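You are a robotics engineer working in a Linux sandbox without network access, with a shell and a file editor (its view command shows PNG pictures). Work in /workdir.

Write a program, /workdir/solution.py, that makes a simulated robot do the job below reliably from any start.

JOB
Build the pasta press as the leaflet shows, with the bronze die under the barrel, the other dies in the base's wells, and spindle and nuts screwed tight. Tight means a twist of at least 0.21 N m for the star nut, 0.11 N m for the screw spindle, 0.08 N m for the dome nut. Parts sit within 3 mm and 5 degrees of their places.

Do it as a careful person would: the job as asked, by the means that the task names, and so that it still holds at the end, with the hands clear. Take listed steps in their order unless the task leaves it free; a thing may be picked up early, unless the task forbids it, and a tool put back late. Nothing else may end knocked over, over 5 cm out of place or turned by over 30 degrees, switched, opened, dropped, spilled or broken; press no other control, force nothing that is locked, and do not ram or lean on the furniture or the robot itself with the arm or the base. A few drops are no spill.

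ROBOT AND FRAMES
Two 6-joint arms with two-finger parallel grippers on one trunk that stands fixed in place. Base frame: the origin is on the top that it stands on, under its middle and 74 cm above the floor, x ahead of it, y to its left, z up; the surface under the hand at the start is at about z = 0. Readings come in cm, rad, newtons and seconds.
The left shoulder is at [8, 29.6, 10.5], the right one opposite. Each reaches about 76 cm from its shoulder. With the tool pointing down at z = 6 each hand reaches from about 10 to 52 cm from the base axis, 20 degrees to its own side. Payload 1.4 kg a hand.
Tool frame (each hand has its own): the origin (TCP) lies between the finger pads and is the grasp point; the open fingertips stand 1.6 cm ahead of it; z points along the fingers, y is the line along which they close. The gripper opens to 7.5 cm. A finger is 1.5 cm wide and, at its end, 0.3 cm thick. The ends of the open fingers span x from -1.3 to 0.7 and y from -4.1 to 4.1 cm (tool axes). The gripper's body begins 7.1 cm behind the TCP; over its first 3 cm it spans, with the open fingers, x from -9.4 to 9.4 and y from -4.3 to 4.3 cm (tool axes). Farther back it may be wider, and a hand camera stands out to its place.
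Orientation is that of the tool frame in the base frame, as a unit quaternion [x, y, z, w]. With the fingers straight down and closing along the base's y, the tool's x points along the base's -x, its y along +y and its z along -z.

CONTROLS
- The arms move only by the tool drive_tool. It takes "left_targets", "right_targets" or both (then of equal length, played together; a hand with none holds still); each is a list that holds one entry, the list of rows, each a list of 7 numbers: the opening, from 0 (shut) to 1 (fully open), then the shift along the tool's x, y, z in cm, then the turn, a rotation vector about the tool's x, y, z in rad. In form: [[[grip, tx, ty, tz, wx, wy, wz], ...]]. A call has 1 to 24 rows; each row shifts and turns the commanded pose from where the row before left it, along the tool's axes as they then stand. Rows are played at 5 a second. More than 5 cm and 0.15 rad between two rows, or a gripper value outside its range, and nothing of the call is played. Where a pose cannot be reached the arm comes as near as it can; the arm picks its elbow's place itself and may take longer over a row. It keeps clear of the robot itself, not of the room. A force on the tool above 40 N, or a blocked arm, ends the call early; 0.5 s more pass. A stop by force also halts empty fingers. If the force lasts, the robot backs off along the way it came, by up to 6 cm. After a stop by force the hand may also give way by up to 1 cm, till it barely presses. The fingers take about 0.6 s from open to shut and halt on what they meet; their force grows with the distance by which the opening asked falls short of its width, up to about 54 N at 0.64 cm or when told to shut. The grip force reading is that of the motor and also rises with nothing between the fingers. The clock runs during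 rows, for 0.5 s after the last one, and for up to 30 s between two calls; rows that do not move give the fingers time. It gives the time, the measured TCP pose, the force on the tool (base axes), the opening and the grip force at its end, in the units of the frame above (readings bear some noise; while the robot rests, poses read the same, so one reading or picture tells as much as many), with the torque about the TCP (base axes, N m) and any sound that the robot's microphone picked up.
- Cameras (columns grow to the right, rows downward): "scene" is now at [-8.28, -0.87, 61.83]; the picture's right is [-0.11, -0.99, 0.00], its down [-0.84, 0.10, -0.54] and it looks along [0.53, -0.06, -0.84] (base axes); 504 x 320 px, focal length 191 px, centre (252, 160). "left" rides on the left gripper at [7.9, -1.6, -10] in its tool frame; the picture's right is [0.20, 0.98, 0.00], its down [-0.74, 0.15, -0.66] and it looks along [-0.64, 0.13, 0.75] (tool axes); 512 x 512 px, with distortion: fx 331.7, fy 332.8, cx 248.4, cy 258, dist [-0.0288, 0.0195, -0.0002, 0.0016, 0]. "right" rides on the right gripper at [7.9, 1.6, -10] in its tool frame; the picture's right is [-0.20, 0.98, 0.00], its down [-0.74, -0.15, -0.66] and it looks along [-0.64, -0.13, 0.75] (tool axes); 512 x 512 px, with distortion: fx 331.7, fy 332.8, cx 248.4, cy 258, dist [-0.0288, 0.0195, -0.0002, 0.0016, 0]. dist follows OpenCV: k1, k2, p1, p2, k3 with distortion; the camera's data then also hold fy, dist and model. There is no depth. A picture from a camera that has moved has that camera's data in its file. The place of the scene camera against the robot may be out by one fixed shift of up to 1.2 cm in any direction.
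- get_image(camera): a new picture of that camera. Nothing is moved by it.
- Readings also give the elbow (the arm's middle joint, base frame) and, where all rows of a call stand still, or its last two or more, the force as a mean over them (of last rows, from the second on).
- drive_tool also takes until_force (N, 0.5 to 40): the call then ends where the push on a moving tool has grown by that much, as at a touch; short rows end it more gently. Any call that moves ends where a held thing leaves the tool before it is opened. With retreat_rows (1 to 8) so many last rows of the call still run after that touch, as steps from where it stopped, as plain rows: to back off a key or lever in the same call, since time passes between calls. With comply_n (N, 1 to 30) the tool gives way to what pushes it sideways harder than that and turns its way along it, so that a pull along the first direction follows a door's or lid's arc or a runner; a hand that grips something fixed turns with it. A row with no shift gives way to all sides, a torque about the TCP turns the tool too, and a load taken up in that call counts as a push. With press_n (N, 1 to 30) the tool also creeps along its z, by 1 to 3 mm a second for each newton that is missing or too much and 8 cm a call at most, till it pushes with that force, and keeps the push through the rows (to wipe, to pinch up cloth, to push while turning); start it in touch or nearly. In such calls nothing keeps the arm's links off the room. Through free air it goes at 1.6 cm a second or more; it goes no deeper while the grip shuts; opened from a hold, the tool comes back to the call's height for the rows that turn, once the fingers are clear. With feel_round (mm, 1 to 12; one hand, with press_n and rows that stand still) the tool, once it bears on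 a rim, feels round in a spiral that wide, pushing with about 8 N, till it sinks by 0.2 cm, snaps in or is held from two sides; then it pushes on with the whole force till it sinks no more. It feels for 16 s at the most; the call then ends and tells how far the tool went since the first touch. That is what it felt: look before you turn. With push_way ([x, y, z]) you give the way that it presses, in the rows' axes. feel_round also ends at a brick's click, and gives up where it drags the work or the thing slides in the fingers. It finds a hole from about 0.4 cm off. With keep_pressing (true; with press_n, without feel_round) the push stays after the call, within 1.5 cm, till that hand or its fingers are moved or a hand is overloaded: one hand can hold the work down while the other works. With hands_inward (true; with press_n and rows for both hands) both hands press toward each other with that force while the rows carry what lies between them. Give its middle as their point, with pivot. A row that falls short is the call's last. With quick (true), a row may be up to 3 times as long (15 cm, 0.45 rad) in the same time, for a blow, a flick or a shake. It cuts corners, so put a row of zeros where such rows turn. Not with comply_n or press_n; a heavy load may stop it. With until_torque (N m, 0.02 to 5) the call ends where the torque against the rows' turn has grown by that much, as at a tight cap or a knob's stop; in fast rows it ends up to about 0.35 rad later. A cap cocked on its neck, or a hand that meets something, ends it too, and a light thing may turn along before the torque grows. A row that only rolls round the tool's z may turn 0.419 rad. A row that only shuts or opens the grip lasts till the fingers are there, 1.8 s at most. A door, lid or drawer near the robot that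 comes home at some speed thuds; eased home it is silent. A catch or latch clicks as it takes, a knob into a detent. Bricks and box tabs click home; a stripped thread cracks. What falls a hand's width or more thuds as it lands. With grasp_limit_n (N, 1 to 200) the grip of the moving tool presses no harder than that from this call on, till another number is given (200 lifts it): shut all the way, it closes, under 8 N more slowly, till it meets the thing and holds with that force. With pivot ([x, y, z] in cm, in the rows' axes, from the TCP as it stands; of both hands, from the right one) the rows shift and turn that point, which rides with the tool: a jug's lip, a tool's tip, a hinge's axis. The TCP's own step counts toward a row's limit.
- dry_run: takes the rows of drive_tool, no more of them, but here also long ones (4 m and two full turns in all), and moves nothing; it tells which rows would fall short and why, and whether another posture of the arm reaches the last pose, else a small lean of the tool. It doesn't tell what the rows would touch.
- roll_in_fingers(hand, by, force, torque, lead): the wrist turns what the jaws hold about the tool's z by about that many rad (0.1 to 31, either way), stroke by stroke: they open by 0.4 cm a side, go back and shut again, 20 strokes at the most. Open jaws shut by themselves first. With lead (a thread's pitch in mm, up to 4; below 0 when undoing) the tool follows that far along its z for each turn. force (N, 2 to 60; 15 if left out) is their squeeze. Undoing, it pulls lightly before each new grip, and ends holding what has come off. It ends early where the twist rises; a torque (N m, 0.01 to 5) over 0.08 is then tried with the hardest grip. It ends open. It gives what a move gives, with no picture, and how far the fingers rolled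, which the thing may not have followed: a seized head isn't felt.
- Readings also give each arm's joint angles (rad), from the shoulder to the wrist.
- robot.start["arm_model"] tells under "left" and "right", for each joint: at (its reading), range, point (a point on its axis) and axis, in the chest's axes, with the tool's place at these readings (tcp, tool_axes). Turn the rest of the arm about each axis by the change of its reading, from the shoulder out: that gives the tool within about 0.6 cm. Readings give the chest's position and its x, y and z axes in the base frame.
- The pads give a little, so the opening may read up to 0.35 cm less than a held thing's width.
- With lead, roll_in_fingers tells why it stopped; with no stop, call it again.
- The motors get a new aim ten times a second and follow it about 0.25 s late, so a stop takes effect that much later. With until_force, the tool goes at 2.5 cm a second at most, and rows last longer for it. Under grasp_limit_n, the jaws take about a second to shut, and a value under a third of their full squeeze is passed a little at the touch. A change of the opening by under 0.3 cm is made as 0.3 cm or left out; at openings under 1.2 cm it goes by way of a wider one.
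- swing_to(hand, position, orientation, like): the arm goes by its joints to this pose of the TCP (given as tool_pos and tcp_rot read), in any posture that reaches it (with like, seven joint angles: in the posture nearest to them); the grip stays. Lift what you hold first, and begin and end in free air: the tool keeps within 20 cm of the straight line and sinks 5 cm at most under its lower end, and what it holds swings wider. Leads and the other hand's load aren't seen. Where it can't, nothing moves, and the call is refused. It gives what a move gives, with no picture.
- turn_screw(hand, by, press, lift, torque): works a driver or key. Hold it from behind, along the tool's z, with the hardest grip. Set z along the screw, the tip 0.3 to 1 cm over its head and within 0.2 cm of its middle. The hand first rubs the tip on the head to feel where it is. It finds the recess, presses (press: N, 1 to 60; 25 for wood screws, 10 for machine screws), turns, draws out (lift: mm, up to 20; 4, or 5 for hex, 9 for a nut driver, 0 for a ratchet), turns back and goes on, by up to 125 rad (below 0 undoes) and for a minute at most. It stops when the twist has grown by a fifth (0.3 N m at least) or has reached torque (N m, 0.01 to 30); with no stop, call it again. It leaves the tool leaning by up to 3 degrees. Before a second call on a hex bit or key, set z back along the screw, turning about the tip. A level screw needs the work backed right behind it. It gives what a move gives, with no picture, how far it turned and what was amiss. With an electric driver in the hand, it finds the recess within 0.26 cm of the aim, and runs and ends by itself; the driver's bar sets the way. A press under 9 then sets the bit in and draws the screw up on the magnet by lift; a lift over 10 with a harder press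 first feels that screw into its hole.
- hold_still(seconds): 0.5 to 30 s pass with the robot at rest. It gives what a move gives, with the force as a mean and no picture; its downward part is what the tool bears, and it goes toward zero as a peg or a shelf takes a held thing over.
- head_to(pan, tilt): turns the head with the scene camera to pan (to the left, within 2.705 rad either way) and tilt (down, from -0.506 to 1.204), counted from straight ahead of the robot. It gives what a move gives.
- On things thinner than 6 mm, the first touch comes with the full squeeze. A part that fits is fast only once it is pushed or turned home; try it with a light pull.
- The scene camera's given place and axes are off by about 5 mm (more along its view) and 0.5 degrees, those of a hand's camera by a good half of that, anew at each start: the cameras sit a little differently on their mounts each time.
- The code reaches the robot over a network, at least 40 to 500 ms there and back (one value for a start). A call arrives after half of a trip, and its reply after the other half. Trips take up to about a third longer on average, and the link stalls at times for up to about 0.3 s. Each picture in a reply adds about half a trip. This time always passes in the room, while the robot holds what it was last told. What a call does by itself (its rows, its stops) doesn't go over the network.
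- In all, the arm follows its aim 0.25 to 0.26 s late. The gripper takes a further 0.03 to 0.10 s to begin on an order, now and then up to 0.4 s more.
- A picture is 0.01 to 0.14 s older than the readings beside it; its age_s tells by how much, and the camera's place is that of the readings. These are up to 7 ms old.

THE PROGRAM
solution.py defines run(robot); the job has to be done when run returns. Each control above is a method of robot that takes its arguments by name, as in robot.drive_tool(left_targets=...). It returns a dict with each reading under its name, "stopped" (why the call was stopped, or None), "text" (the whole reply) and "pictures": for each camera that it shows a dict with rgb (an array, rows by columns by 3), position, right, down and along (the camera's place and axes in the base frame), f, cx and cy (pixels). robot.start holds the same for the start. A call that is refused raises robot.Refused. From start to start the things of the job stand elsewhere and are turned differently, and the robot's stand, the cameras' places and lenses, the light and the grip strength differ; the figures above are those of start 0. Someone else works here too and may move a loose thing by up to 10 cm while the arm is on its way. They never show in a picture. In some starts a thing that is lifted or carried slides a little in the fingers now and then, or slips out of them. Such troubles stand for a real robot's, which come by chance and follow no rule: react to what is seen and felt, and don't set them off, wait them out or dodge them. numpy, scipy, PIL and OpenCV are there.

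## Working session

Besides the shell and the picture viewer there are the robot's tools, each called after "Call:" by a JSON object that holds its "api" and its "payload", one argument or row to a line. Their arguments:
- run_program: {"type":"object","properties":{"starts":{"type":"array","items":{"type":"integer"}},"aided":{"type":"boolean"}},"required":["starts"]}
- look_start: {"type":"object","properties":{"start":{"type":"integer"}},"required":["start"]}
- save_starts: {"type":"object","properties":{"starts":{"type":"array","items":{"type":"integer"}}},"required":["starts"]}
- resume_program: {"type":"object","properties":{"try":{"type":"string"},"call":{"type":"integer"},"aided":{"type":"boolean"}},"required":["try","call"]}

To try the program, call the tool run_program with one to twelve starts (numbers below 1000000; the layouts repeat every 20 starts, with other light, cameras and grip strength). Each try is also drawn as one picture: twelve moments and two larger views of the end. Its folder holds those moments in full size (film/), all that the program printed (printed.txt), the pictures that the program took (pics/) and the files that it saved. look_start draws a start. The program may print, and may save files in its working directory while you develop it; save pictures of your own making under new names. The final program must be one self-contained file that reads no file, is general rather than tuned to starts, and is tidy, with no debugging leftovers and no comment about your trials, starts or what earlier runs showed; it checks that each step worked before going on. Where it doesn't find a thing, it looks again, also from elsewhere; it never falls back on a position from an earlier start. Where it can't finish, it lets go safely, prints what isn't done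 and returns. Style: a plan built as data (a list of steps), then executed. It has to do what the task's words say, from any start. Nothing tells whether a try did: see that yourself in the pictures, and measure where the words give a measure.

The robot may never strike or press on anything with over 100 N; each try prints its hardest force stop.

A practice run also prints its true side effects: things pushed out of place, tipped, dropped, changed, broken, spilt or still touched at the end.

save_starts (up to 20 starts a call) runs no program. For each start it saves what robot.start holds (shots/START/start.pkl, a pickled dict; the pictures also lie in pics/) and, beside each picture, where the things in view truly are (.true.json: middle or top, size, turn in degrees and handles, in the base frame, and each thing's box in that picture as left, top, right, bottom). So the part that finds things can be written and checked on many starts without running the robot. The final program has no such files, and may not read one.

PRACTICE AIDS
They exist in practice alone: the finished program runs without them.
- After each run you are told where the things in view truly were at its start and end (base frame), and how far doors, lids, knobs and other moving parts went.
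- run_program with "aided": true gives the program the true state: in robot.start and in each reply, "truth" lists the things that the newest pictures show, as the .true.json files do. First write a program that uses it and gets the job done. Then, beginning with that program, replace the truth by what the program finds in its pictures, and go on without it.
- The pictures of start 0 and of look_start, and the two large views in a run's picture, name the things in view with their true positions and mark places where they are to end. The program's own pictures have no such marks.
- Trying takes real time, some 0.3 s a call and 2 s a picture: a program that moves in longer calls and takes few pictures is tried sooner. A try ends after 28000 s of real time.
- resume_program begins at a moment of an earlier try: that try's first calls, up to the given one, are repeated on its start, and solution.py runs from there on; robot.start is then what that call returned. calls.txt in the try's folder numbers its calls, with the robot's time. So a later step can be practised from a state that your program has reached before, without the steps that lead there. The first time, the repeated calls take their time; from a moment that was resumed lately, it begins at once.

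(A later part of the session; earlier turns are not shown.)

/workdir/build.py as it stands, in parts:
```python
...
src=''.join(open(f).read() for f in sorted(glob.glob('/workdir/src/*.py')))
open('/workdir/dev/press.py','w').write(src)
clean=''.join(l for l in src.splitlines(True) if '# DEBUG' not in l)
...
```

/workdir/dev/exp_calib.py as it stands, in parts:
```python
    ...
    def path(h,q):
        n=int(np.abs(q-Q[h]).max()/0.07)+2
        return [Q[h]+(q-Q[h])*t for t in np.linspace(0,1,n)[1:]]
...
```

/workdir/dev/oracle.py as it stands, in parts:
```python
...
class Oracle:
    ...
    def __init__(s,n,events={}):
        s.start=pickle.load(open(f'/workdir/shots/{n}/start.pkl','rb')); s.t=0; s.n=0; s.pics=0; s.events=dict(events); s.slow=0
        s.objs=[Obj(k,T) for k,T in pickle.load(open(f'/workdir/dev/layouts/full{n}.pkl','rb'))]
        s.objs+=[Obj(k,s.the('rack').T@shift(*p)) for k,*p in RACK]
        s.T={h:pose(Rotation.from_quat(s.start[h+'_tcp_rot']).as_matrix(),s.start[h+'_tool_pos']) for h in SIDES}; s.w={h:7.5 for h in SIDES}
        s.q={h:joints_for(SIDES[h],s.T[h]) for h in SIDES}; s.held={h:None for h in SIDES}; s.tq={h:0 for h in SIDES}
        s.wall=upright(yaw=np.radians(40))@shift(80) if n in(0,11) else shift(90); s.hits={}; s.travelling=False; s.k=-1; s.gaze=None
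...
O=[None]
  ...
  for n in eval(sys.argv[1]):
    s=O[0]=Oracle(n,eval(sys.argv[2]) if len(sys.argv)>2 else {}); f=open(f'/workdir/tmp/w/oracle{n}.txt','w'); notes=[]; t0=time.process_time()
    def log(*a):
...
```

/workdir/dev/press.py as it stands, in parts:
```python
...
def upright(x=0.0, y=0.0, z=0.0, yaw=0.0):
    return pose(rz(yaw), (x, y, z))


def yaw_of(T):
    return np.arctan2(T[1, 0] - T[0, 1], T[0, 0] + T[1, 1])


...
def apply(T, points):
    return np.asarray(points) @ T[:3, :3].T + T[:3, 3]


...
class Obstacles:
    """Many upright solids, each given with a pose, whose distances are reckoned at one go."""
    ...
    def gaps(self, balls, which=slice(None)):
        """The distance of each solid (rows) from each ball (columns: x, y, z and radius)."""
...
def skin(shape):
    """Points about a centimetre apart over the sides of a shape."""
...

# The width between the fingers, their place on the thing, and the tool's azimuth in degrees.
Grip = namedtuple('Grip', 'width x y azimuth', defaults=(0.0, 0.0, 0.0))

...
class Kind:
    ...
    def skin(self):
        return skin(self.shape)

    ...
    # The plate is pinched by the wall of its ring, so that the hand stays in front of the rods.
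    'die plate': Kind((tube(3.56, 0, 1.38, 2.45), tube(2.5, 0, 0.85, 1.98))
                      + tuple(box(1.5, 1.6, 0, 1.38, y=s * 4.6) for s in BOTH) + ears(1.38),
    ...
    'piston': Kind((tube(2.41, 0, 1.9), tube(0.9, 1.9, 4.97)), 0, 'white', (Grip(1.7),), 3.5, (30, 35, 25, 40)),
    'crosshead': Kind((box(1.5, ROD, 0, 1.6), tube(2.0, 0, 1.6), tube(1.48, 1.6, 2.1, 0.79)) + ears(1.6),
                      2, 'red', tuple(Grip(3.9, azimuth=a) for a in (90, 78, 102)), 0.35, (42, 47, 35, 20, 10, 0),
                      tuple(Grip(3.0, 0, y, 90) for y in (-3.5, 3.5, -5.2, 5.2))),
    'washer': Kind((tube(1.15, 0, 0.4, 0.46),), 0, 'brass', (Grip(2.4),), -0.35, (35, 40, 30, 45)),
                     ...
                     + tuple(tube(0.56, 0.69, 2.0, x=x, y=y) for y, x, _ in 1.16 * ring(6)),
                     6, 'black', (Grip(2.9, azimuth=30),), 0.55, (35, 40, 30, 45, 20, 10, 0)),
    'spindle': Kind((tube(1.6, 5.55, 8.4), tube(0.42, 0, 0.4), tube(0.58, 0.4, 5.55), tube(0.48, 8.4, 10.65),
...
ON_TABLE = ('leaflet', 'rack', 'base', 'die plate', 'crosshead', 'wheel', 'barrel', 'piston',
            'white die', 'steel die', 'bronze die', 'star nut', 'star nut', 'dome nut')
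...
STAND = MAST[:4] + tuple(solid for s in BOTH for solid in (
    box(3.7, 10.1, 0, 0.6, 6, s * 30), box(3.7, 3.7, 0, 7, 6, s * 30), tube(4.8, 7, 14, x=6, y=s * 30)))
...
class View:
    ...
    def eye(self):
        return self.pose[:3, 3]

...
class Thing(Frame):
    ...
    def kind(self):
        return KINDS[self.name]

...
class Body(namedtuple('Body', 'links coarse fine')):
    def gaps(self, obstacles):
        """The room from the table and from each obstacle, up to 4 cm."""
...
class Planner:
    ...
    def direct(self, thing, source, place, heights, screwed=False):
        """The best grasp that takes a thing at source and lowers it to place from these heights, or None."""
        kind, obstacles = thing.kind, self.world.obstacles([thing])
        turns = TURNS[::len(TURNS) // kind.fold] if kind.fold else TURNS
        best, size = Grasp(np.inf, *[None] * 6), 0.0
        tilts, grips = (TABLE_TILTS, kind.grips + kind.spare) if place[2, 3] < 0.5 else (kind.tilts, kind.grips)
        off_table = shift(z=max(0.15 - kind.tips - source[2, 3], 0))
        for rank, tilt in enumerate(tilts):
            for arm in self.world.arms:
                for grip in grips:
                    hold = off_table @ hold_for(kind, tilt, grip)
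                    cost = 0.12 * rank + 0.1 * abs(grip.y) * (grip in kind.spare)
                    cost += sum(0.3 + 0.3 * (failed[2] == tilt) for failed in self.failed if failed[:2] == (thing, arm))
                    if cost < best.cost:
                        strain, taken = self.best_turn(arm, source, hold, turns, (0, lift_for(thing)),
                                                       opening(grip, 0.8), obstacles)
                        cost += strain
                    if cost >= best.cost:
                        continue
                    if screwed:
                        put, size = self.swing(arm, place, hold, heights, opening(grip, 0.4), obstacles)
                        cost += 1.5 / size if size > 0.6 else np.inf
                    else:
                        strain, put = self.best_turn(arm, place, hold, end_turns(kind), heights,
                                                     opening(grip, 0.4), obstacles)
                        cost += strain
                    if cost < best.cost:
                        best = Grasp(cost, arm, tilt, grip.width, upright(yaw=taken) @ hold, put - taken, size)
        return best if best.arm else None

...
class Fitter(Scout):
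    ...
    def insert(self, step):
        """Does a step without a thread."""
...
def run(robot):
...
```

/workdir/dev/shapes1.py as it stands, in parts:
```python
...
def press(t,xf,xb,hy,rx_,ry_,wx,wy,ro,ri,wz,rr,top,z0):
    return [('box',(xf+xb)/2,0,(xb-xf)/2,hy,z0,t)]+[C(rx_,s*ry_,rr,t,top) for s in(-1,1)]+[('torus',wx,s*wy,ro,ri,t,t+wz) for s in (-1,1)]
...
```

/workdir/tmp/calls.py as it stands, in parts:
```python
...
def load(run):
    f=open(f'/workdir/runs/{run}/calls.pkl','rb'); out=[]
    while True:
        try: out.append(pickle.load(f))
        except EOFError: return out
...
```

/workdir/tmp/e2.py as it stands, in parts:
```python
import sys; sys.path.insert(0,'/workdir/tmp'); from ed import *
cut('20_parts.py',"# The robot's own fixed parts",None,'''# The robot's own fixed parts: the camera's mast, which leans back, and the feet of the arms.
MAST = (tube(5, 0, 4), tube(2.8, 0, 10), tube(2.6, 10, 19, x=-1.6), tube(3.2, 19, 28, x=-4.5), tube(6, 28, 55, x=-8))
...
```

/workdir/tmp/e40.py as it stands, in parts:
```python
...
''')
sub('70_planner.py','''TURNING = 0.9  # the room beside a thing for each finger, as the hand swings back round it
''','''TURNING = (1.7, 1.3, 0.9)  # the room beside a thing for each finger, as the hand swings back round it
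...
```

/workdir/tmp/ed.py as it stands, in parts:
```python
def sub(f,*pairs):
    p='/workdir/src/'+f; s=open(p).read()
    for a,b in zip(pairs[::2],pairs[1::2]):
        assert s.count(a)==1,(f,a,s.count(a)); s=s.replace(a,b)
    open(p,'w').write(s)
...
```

```bash
cd /workdir; python3 - <<'E'
import sys
sys.path.insert(0,'/workdir/tmp')
from ed import *
sub('20_parts.py', """# The width between the fingers, their place on the thing, and the tool's azimuth in degrees.
Grip = namedtuple('Grip', 'width x y azimuth', defaults=(0.0, 0.0, 0.0))""", """# The width between the fingers, their place on the thing, the tool's azimuth in degrees, and how unwelcome it is.
Grip = namedtuple('Grip', 'width x y azimuth cost', defaults=(0.0, 0.0, 0.0, 0.0))""")
sub('20_parts.py', "tuple(Grip(3.0, 0, y, 90) for y in", "tuple(Grip(3.0, 0, y, 90, 0.1 * abs(y)) for y in")
sub('20_parts.py', "(Grip(2.9, azimuth=30),), 0.55, (35, 40, 30, 45, 20, 10, 0)),", "(Grip(2.9, azimuth=30),), 0.55, (35, 40, 30, 45, 20, 10, 0), (Grip(3.25, cost=1.5),)),")
sub('70_planner.py', "cost = 0.12 * rank + 0.1 * abs(grip.y) * (grip in kind.spare)", "cost = 0.12 * rank + grip.cost")
E
python3 build.py; cat dev/oracle.py; cat dev/fake.py | head -80; python3 - <<'E'
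import sys,pickle
sys.path.insert(0,'/workdir/dev')
from press import *
for n in range(20):
    L=pickle.load(open(f'/workdir/dev/layouts/full{n}.pkl','rb'))
    print(n,' '.join(f"{name.replace(' ','')[:6]}({T[0,3]:.0f},{T[1,3]:.0f}"+(f",{np.degrees(yaw_of(T)):.0f})" if name in('base','rack','leaflet','crosshead','die plate') else ')') for name,T in L if name in ON_TABLE))
E
cat tmp/or17.txt | tail -n 2
```

```text
"""kinematic stand-in with perfect vision: runs the whole logic offline. usage: oracle.py "[layouts]" [events] """
import sys,pickle,copy,time,traceback; sys.path.insert(0,'/workdir/dev')
import press
from press import *
np.set_printoptions(precision=2,suppress=True,linewidth=170)
class Obj:
    def __init__(s,name,T): s.name,s.T,s.kind,s.thread,s.home=name,T,KINDS[name],None,T
class Oracle:
    class Refused(Exception): pass
    def __init__(s,n,events={}):
        s.start=pickle.load(open(f'/workdir/shots/{n}/start.pkl','rb')); s.t=0; s.n=0; s.pics=0; s.events=dict(events); s.slow=0
        s.objs=[Obj(k,T) for k,T in pickle.load(open(f'/workdir/dev/layouts/full{n}.pkl','rb'))]
        s.objs+=[Obj(k,s.the('rack').T@shift(*p)) for k,*p in RACK]
        s.T={h:pose(Rotation.from_quat(s.start[h+'_tcp_rot']).as_matrix(),s.start[h+'_tool_pos']) for h in SIDES}; s.w={h:7.5 for h in SIDES}
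        s.q={h:joints_for(SIDES[h],s.T[h]) for h in SIDES}; s.held={h:None for h in SIDES}; s.tq={h:0 for h in SIDES}
        s.wall=upright(yaw=np.radians(40))@shift(80) if n in(0,11) else shift(90); s.hits={}; s.travelling=False; s.k=-1; s.gaze=None
    def the(s,name): return next(o for o in s.objs if o.name==name)
    def arm(s,h): return s.job.world.arms[h=='right']
    def seat(s): st=PLAN[s.k]; return s.the(st.onto).T@shift(*st.seat)
    def reply(s,stopped=None):
        r={'stopped':stopped,'t':s.t}; s.n+=1; s.t+=.3
        for h in SIDES:
            T=chain(SIDES[h],s.q[h])[0]
            r[h+'_tcp_rot']=Rotation.from_matrix(T[:3,:3]).as_quat(); r[h+'_tool_pos']=T[:3,3]; r[h+'_grip_width']=s.w[h]
            r[h+'_force']=[0,0,0]; r[h+'_wrist_torque']=[0,0,.1+s.tq[h]]
        return r
    def drop(s,h,aside=0):
        o=s.held[h][0]; s.held[h]=None; s.tq[h]=0; st=PLAN[s.k]; M=inv(s.seat())@o.T
        if o.thread is not None: return
        if norm(M[:2,3])<.5 and M[2,3]<st.entry+.2: o.T=s.seat()@upright(z=st.short*(st.pitch>0),yaw=yaw_of(M))
        elif norm((o.T-o.home)[:2,3])<1 and not aside: o.T=o.home
        else:
            ob=Obstacles([(p.T,x) for p in s.objs if p is not o for x in p.kind.shape if x.form!='mark']+[(np.eye(4),x) for x in STAND]); p=o.T[:2,3]; rng=np.random.default_rng(0); r=0
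            while ob.gaps(np.array([[*p,.5,o.kind.radius]])).min()<(2 if aside else 0): r+=.2; p=o.T[:2,3]+rng.normal(0,r,2)
            o.T=upright(*p,0,yaw_of(o.T))
    def step(s,h,width):
        arm=s.arm(h); q=joints_for(SIDES[h],s.T[h]); lag,droop=friction(SIDES[h],q); q=q+droop; s.q[h]=np.clip(s.q[h],q-lag,q+lag)
        T=arm.chain(s.q[h])[0]
        if s.held[h] and width>s.held[h][2]: s.drop(h)
        if not s.held[h] and width==0:
            pad=(T@PAD)[:3,3]
            for o in s.objs:
                l=apply(inv(o.T),pad)
                if o.kind.grips and abs(l[2]-(hold_for(o.kind,40,o.kind.grips[0])@PAD)[2,3])<.6 and (g:=[g for g in o.kind.grips+o.kind.spare for k in BOTH if norm(l[:2]-np.array(g[1:3])*k)<.7]) and s.w[h]>g[0].width-.2: s.held[h]=[o,inv(T)@o.T,g[0].width]; break
        s.w[h]=width
        if s.held[h]:
            o,rel,wd=s.held[h]; s.w[h]=wd-.05; st=PLAN[s.k]; M=inv(s.seat())@T@rel; z=M[2,3]
            if o.thread is not None:
                o.thread+=np.angle(np.exp(1j*(yaw_of(T@rel)-yaw_of(o.T))))*st.pitch/2/np.pi; z=max(o.thread,0); s.tq[h]=max(-o.thread,0)/st.pitch*2*np.pi*1.7; o.tq=max(getattr(o,'tq',0),s.tq[h]); s.slow+=.2
            elif norm(M[:2,3])<.5 and z<st.short*(st.pitch>0):
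                z=st.short*(st.pitch>0); o.thread=z if st.pitch else None
            if z!=M[2,3]:
                T=shift(z=z-M[2,3])@T; q=arm.solve(T); s.q[h]=s.q[h] if q is None else q
            o.T=T@rel
        if s.travelling:
            o=s.held[h] and s.held[h][0]; placed=[(p.name,p.T,x) for p in s.objs if p is not o for x in p.kind.shape if x.form!='mark']+[('wall',s.wall,box(20,200,0,200))]
            g=arm.body(s.q[h],s.w[h]).gaps(Obstacles([p[1:] for p in placed])); k=np.argmin(g)
            if g[k]<-.15: key=(s.k,h,placed[k-1][0] if k else 'table'); s.hits[key]=min(s.hits.get(key,0),round(float(g[k]),1))
    def drive_tool(s,**k):
        for h in SIDES:
            rows=k.get(h+'_targets',[[]])[0]; assert len(rows)<=24; t0=s.tq[h]; f=3 if k.get('quick') else 1
            for row in rows:
                assert norm(np.array(row[1:4]))<=5*f and norm(np.array(row[4:]))<=.15*f and 0<=row[0]<=1
                s.T[h]=s.T[h]@pose(Rotation.from_rotvec(row[4:]).as_matrix(),row[1:4]); s.t+=.2; s.step(h,row[0]*7.5); stop=None
                if s.tq[h]-t0>k.get('until_torque',9): stop='torque'
                ev=s.events.get(s.k)
                if s.held[h] and ev and ev[0]=='drop':
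                    s.events[s.k]=('drop',ev[1]-1)
                    if ev[1]<=0: s.drop(h,1); s.w[h]=0; del s.events[s.k]; stop='the held thing left the tool'
                if stop: s.T[h]=chain(SIDES[h],s.q[h])[0]; s.t+=.5; return s.reply(stop)
        s.t+=.5; return s.reply()
    def swing_to(s,hand,position,orientation,like):
        s.T[hand]=pose(Rotation.from_quat(orientation).as_matrix(),position); s.t+=1; return s.reply()
    def head_to(s,pan,tilt): s.gaze=(pan,tilt); return s.reply()
    def get_image(s,camera):
        p=dict(s.start['pictures'][camera]); T=camera_pose(p); s.pics+=1; s.n+=1; s.t+=.3
        if camera=='scene': p0,t0=s.start['head pan, tilt']; T=pose(rz(s.gaze[0])@ry(s.gaze[1]-t0)@rz(-p0)@T[:3,:3],T[:3,3])
        else: T=chain(SIDES[camera],s.q[camera])[0]@s.arm(camera).lens
        p['right'],p['down'],p['along'],p['position']=T[:3].T
        return {'pictures':{camera:p}}
O=[None]
def observe(w,views,thing,suspect=False):
    if all(len(Match(view,thing.kind.lines or thing.kind.shape,thing.pose,np.zeros((6,1)),thing.middle,w.cover(view.eye,[thing])).edges(np.zeros(1))[0])<(12 if view.camera is w.head else 20) for view in views): return None
    o=min((o for o in O[0].objs if o.name==thing.name),key=lambda o:norm((o.T-thing.pose)[:3,3]))
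    if norm((o.T-thing.pose)[:3,3])>1.5: return .1
    T=o.T if thing.kind.fold else o.T@upright(yaw=yaw_of(inv(o.T)@thing.pose))
    thing.relative=T if thing.parent is None else inv(thing.parent.pose)@T
    return .85
def options(w,view,thing,cells):
    for o in O[0].objs:
        if o.name==thing.name and o.T[2,3]<.2 and norm(cells-o.T[:3,3]).min()<1.5: yield .9,o.name,o.T
View._map_edges=lambda s:None; World.observe=World.examine=observe; World.options=options; World.trial=lambda *a:Trial(None,None,NO_FIT)
_travel=World.travel; _rise=Arm.rise; _init=Job.__init__; _do=Job.do; _hover=Fitter.hover
def watched(f):
    def g(*a,**k):
        O[0].travelling=True
        try: return f(*a,**k)
        finally: O[0].travelling=False
    return g
World.travel=watched(_travel); Arm.rise=watched(_rise)
def init(j,robot): _init(j,robot); robot.job=j
def do(j,step): O[0].k+=1; return _do(j,step)
def hover(j,thing,grasp):
    s=O[0]; ev=s.events.get(s.k)
    if ev and ev[0]=='move':
        del s.events[s.k]; name=ev[1] or thing.root.name; o=min((o for o in s.objs if o.name==name),key=lambda o:norm((o.T-thing.pose)[:3,3])); rng=np.random.default_rng(s.k)
        group=[p for p in s.objs if p is o or p.T[2,3]>.5 and name in('rack','base') and norm((p.T-o.T)[:2,3])<11]
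        ob=Obstacles([(p.T,x) for p in s.objs if p not in group for x in p.kind.shape if x.form!='mark']+[(np.eye(4),x) for x in STAND])
        for _ in range(200):
            d=shift(*(rz(rng.uniform(0,7))[:,0]*rng.uniform(4,10)))
            if ob.gaps(np.insert(apply(d@o.T,o.kind.skin),3,0,1)).min()>2.5: break
        else: d=np.eye(4)
        for p in group: p.T=d@p.T; p.home=d@p.home
    return _hover(j,thing,grasp)
Job.__init__=init; Job.do=do; Fitter.hover=hover
if __name__=='__main__':
  for n in eval(sys.argv[1]):
    s=O[0]=Oracle(n,eval(sys.argv[2]) if len(sys.argv)>2 else {}); f=open(f'/workdir/tmp/w/oracle{n}.txt','w'); notes=[]; t0=time.process_time()
    def log(*a):
        print(s.n,f'{s.t:.0f} cpu {time.process_time()-t0:.0f}',*a,file=f,flush=True)
        if a[0] in('TROUBLE','no watcher'): notes.append(f'{s.k}: {a[-1]}')
        if a[0]=='grasp' and (a[4] or a[2]>4): notes.append(f'{s.k}: {"staged" if a[4] else ""} {a[2]:.1f}')
        if a[0]=='stroke': notes.append(f'{a[1][0]}{a[3]:.0f}')
        if a[0]=='search': notes.append('s')
    press.log=log; press.print=lambda *a:notes.append(' '.join(map(str,a))[:70]) if 'Stopped' in a[0] or 'clear' in a[0] else None
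    try: run(s)
    except Exception: notes.append(traceback.format_exc()[-700:])
    print(n,f'sim {s.t:.0f} (gripped {s.slow:.0f}) calls {s.n} pics {s.pics} cpu {time.process_time()-t0:.0f}',notes,s.hits,[round(o.tq,2) for o in s.objs if hasattr(o,'tq')],flush=True)
"""kinematic stand-in for the robot: no pictures, exact following"""
import pickle, numpy as np
from press import *
class Fake:
    class Refused(Exception): pass
    def __init__(s,n):
        s.start=pickle.load(open(f'/workdir/shots/{n}/start.pkl','rb')); s.t=0; s.calls=0
        import json; s.start['truth']=json.load(open(f'/workdir/shots/{n}/pics/000_scene.true.json'))['things']
        s.T={h:pose(Rotation.from_quat(s.start[h+'_tcp_rot']).as_matrix(),s.start[h+'_tool_pos']) for h in SIDES}; s.w={h:7.5 for h in SIDES}
        s.q={h:joints_for(SIDES[h],s.T[h]) for h in SIDES}
    def reply(s):
        r={'stopped':None,'pictures':s.start['pictures'],'t':s.t,'text':''}; s.calls+=1; s.t+=.3
        for h in SIDES:
            T=chain(SIDES[h],s.q[h])[0]
            r[h+'_tcp_rot']=Rotation.from_matrix(T[:3,:3]).as_quat(); r[h+'_tool_pos']=T[:3,3]; r[h+'_grip_width']=s.w[h]
            r[h+'_force']=r[h+'_wrist_torque']=r[h+'_mean force']=[0,0,0]
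        return r
    def drive_tool(s,**k):
        for h in SIDES:
            for row in k.get(h+'_targets',[[]])[0]:
                assert norm(row[1:4])<=5 and norm(row[4:])<=.15
                s.T[h]=s.T[h]@pose(Rotation.from_rotvec(row[4:]).as_matrix(),row[1:4]); s.w[h]=row[0]*7.5; s.t+=.2
                q=joints_for(SIDES[h],s.T[h]); s.q[h]=np.clip(s.q[h],q-LAG,q+LAG)
        s.t+=.5; return s.reply()
    def get_image(s,camera): return s.reply()
    def head_to(s,**k): return s.reply()
0 base(36,-16,31) diepla(46,-34,40) crossh(16,-6,27) bronze(50,-23) whited(55,-27) steeld(15,25) barrel(60,-34) piston(43,-44) wheel(68,-43) starnu(22,8) starnu(16,14) rack(40,10,42) leafle(68,-21,26) domenu(54,-46)
1 base(34,10,3) diepla(17,-11,-31) crossh(13,17,-1) bronze(34,-4) whited(34,-13) barrel(36,-20) piston(27,-25) wheel(33,-36) starnu(19,32) steeld(31,51) domenu(25,-35) starnu(18,43) rack(43,34,13) leafle(45,-10,-4)
2 base(30,8,-2) diepla(18,-11,40) crossh(15,24,0) bronze(38,-6) whited(36,-14) steeld(40,42) barrel(37,-22) piston(24,-24) wheel(35,-34) starnu(11,42) starnu(26,51) rack(47,26,-3) leafle(48,-19,-10) domenu(14,-25)
3 base(31,8,1) diepla(24,-12,-4) crossh(29,31,-2) bronze(44,5) whited(37,-7) steeld(34,51) barrel(36,-22) piston(15,-27) wheel(34,-35) starnu(25,49) domenu(16,-20) rack(44,35,12) leafle(47,-26,12) starnu(18,42)
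4 base(33,10,8) diepla(25,-10,-16) crossh(15,17,9) bronze(42,-6) whited(38,-14) barrel(36,-22) piston(17,-24) wheel(34,-36) starnu(23,51) steeld(30,50) starnu(15,43) rack(44,36,36) leafle(48,-11,3) domenu(24,-25)
5 base(29,8,0) diepla(20,-12,5) crossh(30,28,22) bronze(34,-6) whited(35,-13) steeld(39,42) barrel(35,-20) piston(15,-26) wheel(32,-34) starnu(21,35) rack(52,22,-2) leafle(47,-19,-16) domenu(25,-32) starnu(20,52)
6 base(37,11,8) diepla(15,-11,-8) crossh(27,31,14) bronze(40,-5) whited(40,-13) steeld(39,52) barrel(36,-23) piston(25,-16) wheel(38,-34) starnu(11,42) starnu(26,54) domenu(28,-34) rack(46,34,2) leafle(46,-10,-2)
7 base(32,15,15) diepla(18,-6,4) crossh(23,34,-7) bronze(48,13) whited(31,-2) barrel(35,-17) piston(20,-18) wheel(32,-32) starnu(16,45) starnu(27,54) steeld(36,57) rack(41,37,-26) leafle(44,-23,6) domenu(21,-27)
8 base(31,14,-7) diepla(14,-0,9) crossh(15,24,-3) bronze(35,0) whited(26,-9) steeld(34,56) barrel(31,-17) piston(9,-14) wheel(30,-30) starnu(7,46) rack(36,40,10) leafle(45,-14,-9) domenu(20,-16) starnu(16,60)
9 base(27,13,-10) diepla(13,-6,2) crossh(19,36,-8) bronze(31,-0) whited(23,-9) barrel(33,-17) piston(16,-18) wheel(30,-31) starnu(14,48) starnu(7,45) steeld(29,56) rack(36,36,-5) leafle(42,-7,7) domenu(17,-31)
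10 base(38,10,-3) diepla(18,-9,-19) crossh(16,20,0) bronze(43,-6) whited(34,-12) steeld(40,50) barrel(35,-20) piston(16,-23) wheel(36,-36) starnu(17,42) starnu(27,44) rack(45,35,9) leafle(47,-24,1) domenu(25,-25)
11 base(36,-12,48) diepla(43,-33,57) crossh(13,-10,16) bronze(50,-17) whited(53,-29) steeld(15,24) barrel(62,-32) piston(53,-46) wheel(69,-40) starnu(21,-2) rack(40,10,54) leafle(69,-22,40) starnu(10,13) domenu(61,-49)
12 base(30,9,-6) diepla(23,-11,9) crossh(31,34,2) bronze(36,-5) whited(36,-14) steeld(38,45) barrel(35,-22) piston(22,-26) wheel(34,-33) starnu(22,33) rack(51,27,25) leafle(44,-16,-5) domenu(21,-33) starnu(12,54)
13 base(34,9,1) diepla(17,-10,37) crossh(23,30,25) bronze(37,-5) whited(39,-14) steeld(42,52) barrel(34,-22) piston(17,-24) wheel(34,-36) starnu(32,48) starnu(14,37) rack(41,33,-1) leafle(47,-23,0) domenu(20,-32)
14 base(33,10,1) diepla(18,-10,21) crossh(17,24,-5) bronze(34,-5) whited(38,-13) barrel(35,-20) piston(24,-25) wheel(38,-33) domenu(25,-34) rack(44,34,31) leafle(49,-17,-8) steeld(43,49) starnu(18,51) starnu(17,44)
15 base(35,8,-10) diepla(15,-11,0) crossh(18,18,-14) bronze(36,-6) whited(29,-11) barrel(37,-21) piston(21,-24) wheel(37,-34) starnu(27,38) rack(42,34,12) leafle(49,-21,10) domenu(29,-20) steeld(51,50) starnu(18,35)
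16 base(37,8,-6) diepla(17,-10,-19) crossh(17,19,7) bronze(33,-6) whited(41,-10) barrel(38,-22) piston(23,-25) wheel(34,-34) starnu(25,33) rack(42,33,10) leafle(48,-24,1) steeld(47,47) starnu(30,50) domenu(22,-32)
17 base(32,9,10) diepla(17,-12,0) crossh(28,30,-34) bronze(33,-6) whited(26,-11) barrel(36,-22) piston(24,-25) wheel(32,-35) starnu(18,29) starnu(15,45) rack(45,34,1) leafle(50,-9,-6) domenu(14,-27) steeld(32,49)
18 base(32,11,8) diepla(20,-9,7) crossh(30,30,20) bronze(36,-5) whited(33,-14) steeld(41,50) barrel(39,-22) piston(15,-24) wheel(35,-34) starnu(32,42) rack(46,33,-7) leafle(49,-18,-13) domenu(24,-24) starnu(7,46)
19 base(38,8,0) diepla(13,-8,25) crossh(17,21,11) bronze(34,-6) whited(24,-14) barrel(36,-21) piston(21,-23) wheel(33,-37) starnu(24,39) rack(39,33,16) leafle(50,-12,-2) domenu(29,-24) steeld(42,53) starnu(16,46)
17 sim 1689 (gripped 181) calls 848 pics 218 cpu 69 ['4: staged 0.1', '5:  4.9', 'r126', '14: staged 1.0', 'l108', 'l114', '17: staged 5.3', 'l108'] {} [np.float64(0.36), np.float64(0.36), np.float64(0.32), np.float64(0.52)]
```

```bash
cd /workdir; python3 build.py final; python3 tmp/lint.py; mkdir -p tmp/mc tmp/fin; cp solution.py tmp/fin/press.py; cp dev/press.py tmp/mc/press.py
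cat > dev/monte.py <<'E'
"""the oracle on made-up layouts: monte.py FIRST LAST [dir of press.py]"""
import sys,pickle,time,traceback
sys.path.insert(0,sys.argv[3] if len(sys.argv)>3 else '/workdir/dev'); import press
sys.path.insert(1,'/workdir/dev')
from oracle import *
ALL=[pickle.load(open(f'/workdir/dev/layouts/full{n}.pkl','rb')) for n in range(20)]
def gap(o,others):
    ob=Obstacles([(p.T,x) for p in others for x in p.kind.shape if x.form!='mark' and x.z0<4]+[(np.eye(4),x) for x in STAND])
    sk=o.kind.skin[o.kind.skin[:,2]<4]
    return ob.gaps(np.insert(apply(o.T,np.vstack([sk,[0,0,.5]])),3,0,1)).min()
def made_up(seed):
    rng=np.random.default_rng(seed); n=int(rng.integers(20)); family=[0,11] if n in(0,11) else [k for k in range(20) if k not in(0,11)]
    s=Oracle(n); table=[o for o in s.objs if o.T[2,3]<.2]
    for o in list(rng.permutation(table))*2:
        if o.name in('leaflet','rack'): continue
        others=[p for p in table if p is not o]
        for _ in range(30):
            Ts=[T for k,T in ALL[rng.choice(family)] if k==o.name]; T=Ts[rng.integers(len(Ts))]
            sd=1.0 if o.name=='base' else 2.0
            new=upright(*(T[:2,3]+rng.normal(0,sd,2)),T[2,3],yaw_of(T)+rng.normal(0,.05 if o.name=='base' else .5 if o.name=='star nut' else .2)); old,o.T=o.T,new
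            if gap(o,others)>1.6: o.home=new; break
            o.T=old
    k=int(rng.choice([0,1,4,5,6,7,10,13,14,16,17]))
    if rng.random()<.5: s.events[k]=('move',None)
    return n,s
if __name__=='__main__':
  for seed in (range(int(sys.argv[1]),int(sys.argv[2])) if sys.argv[1].isdigit() else eval(sys.argv[1])):
    n,s=made_up(seed); O[0]=s; f=open(f'/workdir/tmp/w/monte{seed}.txt','w'); notes=[dict(s.events)]; t0=time.process_time()
    print([(o.name,o.T[:2,3].round(1).tolist(),round(np.degrees(yaw_of(o.T)))) for o in s.objs if o.T[2,3]<.2],file=f)
    def log(*a):
        print(s.n,f'{s.t:.0f} cpu {time.process_time()-t0:.0f}',*a,file=f,flush=True)
        if a[0] in('TROUBLE','no watcher'): notes.append(f'{s.k}: {a[-1]}')
        if a[0]=='grasp' and a[2]>5: notes.append(f'{s.k}: {"staged" if a[4] else ""} {a[2]:.1f}')
        if a[0]=='stroke' and a[3]<90: notes.append(f'{a[1][0]}{a[3]:.0f}')
    press.log=log; press.print=lambda *a:notes.append(' '.join(map(str,a))[:70]) if 'Stopped' in a[0] or 'clear' in a[0] else None
    try: run(s)
    except Exception: notes.append('CRASH '+traceback.format_exc()[-700:])
    print(seed,'from',n,f'sim {s.t:.0f} cpu {time.process_time()-t0:.0f}',notes,s.hits,flush=True)
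E
cat > tmp/finchk.py <<'E'
import sys,runpy
sys.path.insert(0,'/workdir/tmp/fin'); import press
print(press.__file__)
sys.argv=['oracle.py','[6]']; runpy.run_path('/workdir/dev/oracle.py',run_name='__main__')
E
python3 - <<'E'
import sys; sys.argv=['x']; sys.path.insert(0,'/workdir/dev')
from monte import *
out=[]
for n in range(20):
    s=Oracle(n); table=[o for o in s.objs if o.T[2,3]<.2]
    out.append(sorted((round(float(gap(o,[p for p in table if p is not o])),1),o.name) for o in table if o.name not in('leaflet','rack','base'))[:2])
print(out)
E
(OMP_NUM_THREADS=1 nohup nice -n 19 python3 dev/monte.py 0 200 /workdir/tmp/mc > tmp/monte0.txt 2>&1 &) ; OMP_NUM_THREADS=1 python3 tmp/finchk.py; cat tmp/monte0.txt
```

```text
unused defs ['run']
unused attrs []
undefined []
long lines []
blank runs []
[[(1.9, 'bronze die'), (1.9, 'white die')], [(2.3, 'crosshead'), (2.6, 'white die')], [(1.2, 'star nut'), (2.8, 'steel die')], [(2.5, 'white die'), (2.6, 'dome nut')], [(2.4, 'star nut'), (2.4, 'steel die')], [(1.9, 'barrel'), (1.9, 'white die')], [(0.9, 'star nut'), (3.1, 'white die')], [(2.4, 'die plate'), (2.5, 'piston')], [(3.0, 'bronze die'), (3.2, 'crosshead')], [(2.3, 'bronze die'), (2.4, 'die plate')], [(1.3, 'bronze die'), (2.7, 'steel die')], [(2.9, 'steel die'), (3.0, 'bronze die')], [(3.2, 'bronze die'), (3.2, 'piston')], [(2.4, 'star nut'), (2.9, 'crosshead')], [(2.7, 'barrel'), (2.8, 'white die')], [(2.6, 'star nut'), (3.3, 'bronze die')], [(3.5, 'dome nut'), (3.5, 'piston')], [(2.6, 'dome nut'), (3.2, 'crosshead')], [(2.5, 'crosshead'), (2.9, 'piston')], [(2.3, 'star nut'), (2.8, 'bronze die')]]
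/workdir/tmp/fin/press.py
6 sim 1644 (gripped 180) calls 831 pics 216 cpu 63 [] {} [np.float64(0.38), np.float64(0.36), np.float64(0.33), np.float64(0.34)]
```

```bash
cd /workdir; cp -r src src_v36; cp solution.py tmp/solution_v36.py
```

```text
(no output)
```

Call:
{"api": "run_program", "payload": {
  "starts": [517,503,513,519]
}}

```text
start 517: the program ran to its end; ended at 1985 s after 934 calls; force stops 0; side effects: none; picture: runs/036_start517/film.png
truly, at the start (base frame, cm): press base middle [29.2, 8.9, 10.8], turned -80.0 degrees; short pillar middle [45.0, 36.8, 3.6], turned -89.0 degrees; long pillar middle [44.9, 42.3, 5.6], turned -89.0 degrees; brass washer middle [38.7, 42.2, 1.8], turned -89.0 degrees; short pillar middle [45.3, 25.8, 3.6], turned -89.0 degrees; long pillar middle [45.1, 31.3, 5.6], turned -89.0 degrees; brass washer middle [38.8, 36.7, 1.8], turned -89.0 degrees; die plate middle [17.0, -12.1, 0.7], turned -90.0 degrees; crosshead bar middle [27.7, 30.4, 1.1], turned -124.0 degrees; bronze die middle [33.4, -5.8, 0.7], turned -83.0 degrees; white die middle [26.3, -11.1, 0.7], turned -79.0 degrees; brass barrel middle [35.7, -22.3, 3.1], turned -90.0 degrees; nylon piston middle [24.0, -24.7, 2.5], turned -69.0 degrees; hand wheel middle [32.2, -35.0, 1.2], turned -80.0 degrees; star nut middle [18.3, 29.4, 1.0], turned -74.0 degrees; star nut middle [14.9, 45.1, 1.0], turned -105.0 degrees
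truly, at the end (base frame, cm): press base middle [29.2, 8.8, 10.8], turned -79.0 degrees; short pillar middle [33.3, 3.2, 4.6], turned -89.0 degrees; long pillar middle [33.3, 3.2, 13.4], turned -111.0 degrees; short pillar middle [31.0, 15.4, 4.6], turned 176.0 degrees; long pillar middle [31.1, 15.4, 13.4], turned -69.0 degrees; brass washer middle [31.0, 15.4, 20.0], turned -128.0 degrees; die plate middle [32.2, 9.4, 8.0], turned -79.0 degrees; crosshead bar middle [32.2, 9.3, 19.2], turned -80.0 degrees; white die middle [24.2, 11.6, 2.5], turned -31.0 degrees; steel die middle [25.6, 4.5, 2.5], turned -172.0 degrees; brass barrel middle [32.2, 9.4, 11.8], turned -23.0 degrees; nylon piston middle [32.1, 9.4, 12.1], turned 0.0 degrees; hand wheel middle [32.2, 9.3, 24.5], turned -24.0 degrees; star nut middle [31.0, 15.4, 21.2], turned -16.0 degrees; star nut middle [33.3, 3.3, 21.2], turned 83.0 degrees; screw spindle middle [32.2, 9.3, 20.8], turned -82.0 degrees
fitting the white die: the white die is not where it should be
The press is built.

start 503: the program ran to its end; ended at 1123 s after 540 calls; force stops 0; side effects: none; picture: runs/036_start503/film.png
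truly, at the start (base frame, cm): press base middle [27.6, 7.8, 10.8], turned -89.0 degrees; short pillar middle [43.6, 37.2, 3.6], turned -79.0 degrees; long pillar middle [42.5, 42.6, 5.6], turned -79.0 degrees; brass washer middle [36.4, 41.3, 1.8], turned -79.0 degrees; short pillar middle [45.8, 26.4, 3.6], turned -78.0 degrees; long pillar middle [44.7, 31.8, 5.6], turned -78.0 degrees; brass washer middle [37.5, 35.9, 1.8], turned -78.0 degrees; die plate middle [24.4, -11.8, 0.7], turned -94.0 degrees; crosshead bar middle [28.8, 31.4, 1.1], turned -92.0 degrees; bronze die middle [43.5, 4.7, 0.7], turned -78.0 degrees; white die middle [37.0, -6.7, 0.7], turned -98.0 degrees; steel die middle [34.5, 51.4, 0.7], turned -59.0 degrees; brass barrel middle [36.0, -21.7, 3.1], turned -96.0 degrees; nylon piston middle [15.3, -26.6, 2.5], turned -76.0 degrees; hand wheel middle [34.0, -35.3, 1.2], turned -80.0 degrees; star nut middle [25.3, 49.1, 1.0], turned -118.0 degrees
truly, at the end (base frame, cm): press base middle [27.6, 7.8, 10.8], turned -89.0 degrees; short pillar middle [30.5, 14.0, 4.6], turned -99.0 degrees; long pillar middle [30.6, 1.6, 13.4], turned -110.0 degrees; brass washer middle [30.6, 1.7, 20.0], turned -139.0 degrees; short pillar middle [30.6, 1.6, 4.6], turned -175.0 degrees; long pillar middle [30.5, 14.0, 13.5], turned -68.0 degrees; brass washer middle [30.5, 14.1, 20.0], turned -119.0 degrees; die plate middle [30.6, 7.8, 8.0], turned -89.0 degrees; crosshead bar middle [30.5, 7.9, 19.2], turned -89.0 degrees; white die middle [23.2, 11.3, 2.5], turned -80.0 degrees; steel die middle [23.2, 4.2, 2.5], turned -149.0 degrees; brass barrel middle [30.5, 7.9, 11.8], turned -29.0 degrees; nylon piston middle [30.4, 7.8, 12.1], turned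 34.0 degrees; hand wheel middle [34.0, -35.3, 1.2], turned -80.0 degrees; star nut middle [30.7, 1.7, 21.2], turned 149.0 degrees; screw spindle middle [38.8, 27.8, 6.8], turned -78.0 degrees
fitting the star nut: no hand can bring the star nut to its place
fitting the star nut: no hand can bring the star nut to its place
fitting the star nut: no hand can bring the star nut to its place
fitting the star nut: no hand can bring the star nut to its place
fitting the star nut: no hand can bring the star nut to its place
fitting the star nut: no hand can bring the star nut to its place
Stopped, as fitting the star nut failed 6 times. Not done: star nut, spindle, wheel, dome nut

start 513: the program ran to its end; ended at 2045 s after 948 calls; force stops 0; side effects: none; picture: runs/036_start513/film.png
truly, at the start (base frame, cm): press base middle [31.3, 9.1, 10.8], turned -89.0 degrees; short pillar middle [41.3, 35.4, 3.6], turned -91.0 degrees; long pillar middle [41.4, 40.9, 5.6], turned -91.0 degrees; brass washer middle [35.2, 40.9, 1.8], turned -91.0 degrees; short pillar middle [41.2, 24.4, 3.6], turned -91.0 degrees; long pillar middle [41.3, 29.9, 5.6], turned -91.0 degrees; brass washer middle [35.1, 35.4, 1.8], turned -91.0 degrees; die plate middle [16.8, -10.0, 0.7], turned -53.0 degrees; crosshead bar middle [23.0, 30.5, 1.1], turned -65.0 degrees; bronze die middle [36.9, -5.2, 0.7], turned -91.0 degrees; white die middle [39.4, -13.9, 0.7], turned -122.0 degrees; steel die middle [42.4, 51.5, 0.7], turned -64.0 degrees; brass barrel middle [33.8, -22.3, 3.1], turned -85.0 degrees; nylon piston middle [16.8, -23.6, 2.5], turned -106.0 degrees; hand wheel middle [33.7, -35.9, 1.2], turned -76.0 degrees; screw spindle middle [34.7, 27.2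, 6.8], turned -91.0 degrees
truly, at the end (base frame, cm): press base middle [31.3, 9.1, 10.8], turned -89.0 degrees; short pillar middle [34.3, 2.9, 4.6], turned -108.0 degrees; long pillar middle [34.4, 2.9, 13.4], turned -119.0 degrees; brass washer middle [34.4, 3.0, 20.0], turned -138.0 degrees; short pillar middle [34.1, 15.3, 4.6], turned 99.0 degrees; long pillar middle [34.2, 15.3, 13.4], turned -68.0 degrees; die plate middle [34.3, 9.1, 8.0], turned -89.0 degrees; crosshead bar middle [34.2, 9.1, 19.2], turned -89.0 degrees; white die middle [26.8, 12.5, 2.5], turned -115.0 degrees; steel die middle [26.9, 5.4, 2.5], turned -129.0 degrees; brass barrel middle [34.3, 9.2, 11.8], turned -26.0 degrees; nylon piston middle [34.3, 9.2, 12.1], turned -42.0 degrees; hand wheel middle [34.2, 9.1, 24.5], turned 6.0 degrees; star nut middle [34.2, 15.3, 21.2], turned 169.0 degrees; star nut middle [34.4, 2.9, 21.2], turned -151.0 degrees; screw spindle middle [34.2, 9.1, 20.8], turned -70.0 degrees
The press is built.

start 519: the program ran to its end; ended at 1827 s after 919 calls; force stops 0; side effects: none; picture: runs/036_start519/film.png
truly, at the start (base frame, cm): press base middle [34.6, 8.0, 10.8], turned -90.0 degrees; short pillar middle [38.3, 35.8, 3.6], turned -74.0 degrees; long pillar middle [36.8, 41.0, 5.6], turned -74.0 degrees; brass washer middle [30.9, 39.3, 1.8], turned -74.0 degrees; short pillar middle [41.4, 25.2, 3.6], turned -74.0 degrees; long pillar middle [39.9, 30.5, 5.6], turned -74.0 degrees; brass washer middle [32.4, 34.1, 1.8], turned -74.0 degrees; die plate middle [13.0, -7.9, 0.7], turned -65.0 degrees; crosshead bar middle [17.0, 20.6, 1.1], turned -79.0 degrees; bronze die middle [33.8, -5.5, 0.7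], turned -83.0 degrees; white die middle [24.2, -13.8, 0.7], turned -91.0 degrees; brass barrel middle [36.5, -20.7, 3.1], turned -91.0 degrees; nylon piston middle [21.4, -23.2, 2.5], turned -116.0 degrees; hand wheel middle [32.9, -36.7, 1.2], turned -75.0 degrees; star nut middle [23.6, 39.3, 1.0], turned -54.0 degrees; screw spindle middle [34.3, 26.1, 6.8], turned -74.0 degrees
truly, at the end (base frame, cm): press base middle [34.6, 8.0, 10.8], turned -90.0 degrees; short pillar middle [37.6, 1.8, 4.6], turned -110.0 degrees; long pillar middle [37.5, 1.8, 13.4], turned -111.0 degrees; brass washer middle [37.6, 1.8, 20.0], turned -130.0 degrees; short pillar middle [37.6, 14.2, 4.6], turned -141.0 degrees; long pillar middle [37.6, 14.2, 13.4], turned -59.0 degrees; die plate middle [37.6, 7.9, 8.0], turned -90.0 degrees; crosshead bar middle [37.5, 8.0, 19.2], turned -90.0 degrees; white die middle [30.2, 11.7, 2.5], turned -86.0 degrees; steel die middle [30.2, 4.4, 2.5], turned -143.0 degrees; brass barrel middle [37.6, 8.0, 11.8], turned -35.0 degrees; nylon piston middle [37.5, 7.9, 12.1], turned -57.0 degrees; hand wheel middle [37.6, 8.0, 24.5], turned -11.0 degrees; star nut middle [37.6, 1.8, 21.2], turned -149.0 degrees; star nut middle [37.6, 14.2, 21.2], turned 167.0 degrees; screw spindle middle [37.5, 8.0, 20.8], turned -55.0 degrees
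The press is built.
```

```bash
cd /workdir; wc -l tmp/monte0.txt; grep -c Stopped tmp/monte0.txt; grep "Stopped\|CRASH" tmp/monte0.txt | cut -c1-330; ls runs/036_start503 runs/036_start503/film; ls runs/036_start503/pics | tail -20; tail -n 30 runs/036_start503/calls.txt | cut -c1-200
```

```text
77 tmp/monte0.txt
9
2 from 16 sim 1241 cpu 60 [{0: ('move', None)}, '0: the white die is not where it should be', '4: no hand gets hold of the die plate', '4: no hand gets hold of the die plate', '4: no hand gets hold of the die plate', '4: no hand gets hold of the die plate', '4: no hand gets hold of the die plate', '4: no hand gets hold of the di
6 from 8 sim 1436 cpu 131 [{0: ('move', None)}, '0: the white die is not where it should be', '0: no watcher', '17: no hand can bring the dome nut to its place', '17: no hand can bring the dome nut to its place', '17: no hand can bring the dome nut to its place', '17: no hand can bring the dome nut to its place', '17: no hand ca
20 from 17 sim 1461 cpu 116 [{10: ('move', None)}, '10: the crosshead is not where it should be', '17: no hand can bring the dome nut to its place', '17: no hand can bring the dome nut to its place', '17: no hand can bring the dome nut to its place', '17: no hand can bring the dome nut to its place', '17: no hand can bring the d
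30 from 2 sim 1443 cpu 136 [{}, '0: no watcher', '17: no hand can bring the dome nut to its place', '17: no hand can bring the dome nut to its place', '17: no hand can bring the dome nut to its place', '17: no hand can bring the dome nut to its place', '17: no hand can bring the dome nut to its place', '17: no hand can bring the
40 from 11 sim 1318 cpu 98 [{}, '16: no hand can bring the wheel to its place', '16: no hand can bring the wheel to its place', '16: no hand can bring the wheel to its place', '16: no hand can bring the wheel to its place', '16: no hand can bring the wheel to its place', '16: no hand can bring the wheel to its place', 'Stopped, 
45 from 18 sim 583 cpu 136 [{}, '10: no hand can bring the crosshead to its place', '10: no hand can bring the crosshead to its place', '10: no hand can bring the crosshead to its place', '10: no hand can bring the crosshead to its place', '10: no hand can bring the crosshead to its place', '10: no hand can bring the crosshead t
51 from 7 sim 1457 cpu 125 [{0: ('move', None)}, '0: the white die is not where it should be', '17: no hand can bring the dome nut to its place', '17: no hand can bring the dome nut to its place', '17: no hand can bring the dome nut to its place', '17: no hand can bring the dome nut to its place', '17: no hand can bring the dome
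53 from 15 sim 600 cpu 159 [{1: ('move', None)}, '1: the steel die is not where it should be', '10: no hand can bring the crosshead to its place', '10: no hand can bring the crosshead to its place', '10: no hand can bring the crosshead to its place', '10: no hand can bring the crosshead to its place', '10: no hand can bring the 
57 from 1 sim 911 cpu 91 [{17: ('move', None)}, '5:  5.3', '14: no hand can bring the star nut to its place', '14: no hand can bring the star nut to its place', '14: no hand can bring the star nut to its place', '14: no hand can bring the star nut to its place', '14: no hand can bring the star nut to its place', '14: no hand can
runs/036_start503:
calls.txt
film
film.png
pics
printed.txt
solution.py

runs/036_start503/film:
00_0s.png
01_53s.png
02_92s.png
03_163s.png
04_242s.png
05_354s.png
06_490s.png
07_670s.png
08_874s.png
09_1084s.png
10_1104s.png
11_1123s.png
510_right.json
510_right.png
516_right.json
516_right.png
536_right.json
536_right.png
557_right.json
557_right.png
583_right.json
583_right.png
587_scene.json
587_scene.png
588_scene.json
588_scene.png
589_scene.json
589_scene.png
590_scene.json
590_scene.png
591_scene.json
591_scene.png
511 1018.1 s drive_tool
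512 1021.1 s drive_tool
513 1022.4 s drive_tool
514 1024.9 s drive_tool
515 1027.9 s drive_tool
516 1028.7 s drive_tool
517 1031.3 s drive_tool
518 1034.3 s drive_tool
519 1035.5 s drive_tool
520 1042.2 s drive_tool
521 1045.2 s drive_tool
522 1046.5 s drive_tool
523 1052.4 s drive_tool
524 1055.4 s drive_tool
525 1056.7 s drive_tool
526 1061.1 s drive_tool
527 1062.0 s drive_tool
528 1063.0 s drive_tool
529 1064.0 s drive_tool
530 1065.6 s drive_tool
531 1067.8 s drive_tool
532 1068.5 s swing_to
533 1068.7 s get_image
534 1083.6 s drive_tool
535 1084.5 s drive_tool
536 1084.5 s get_image
537 1094.1 s get_image
538 1103.7 s get_image
539 1113.2 s get_image
540 1122.8 s get_image
```

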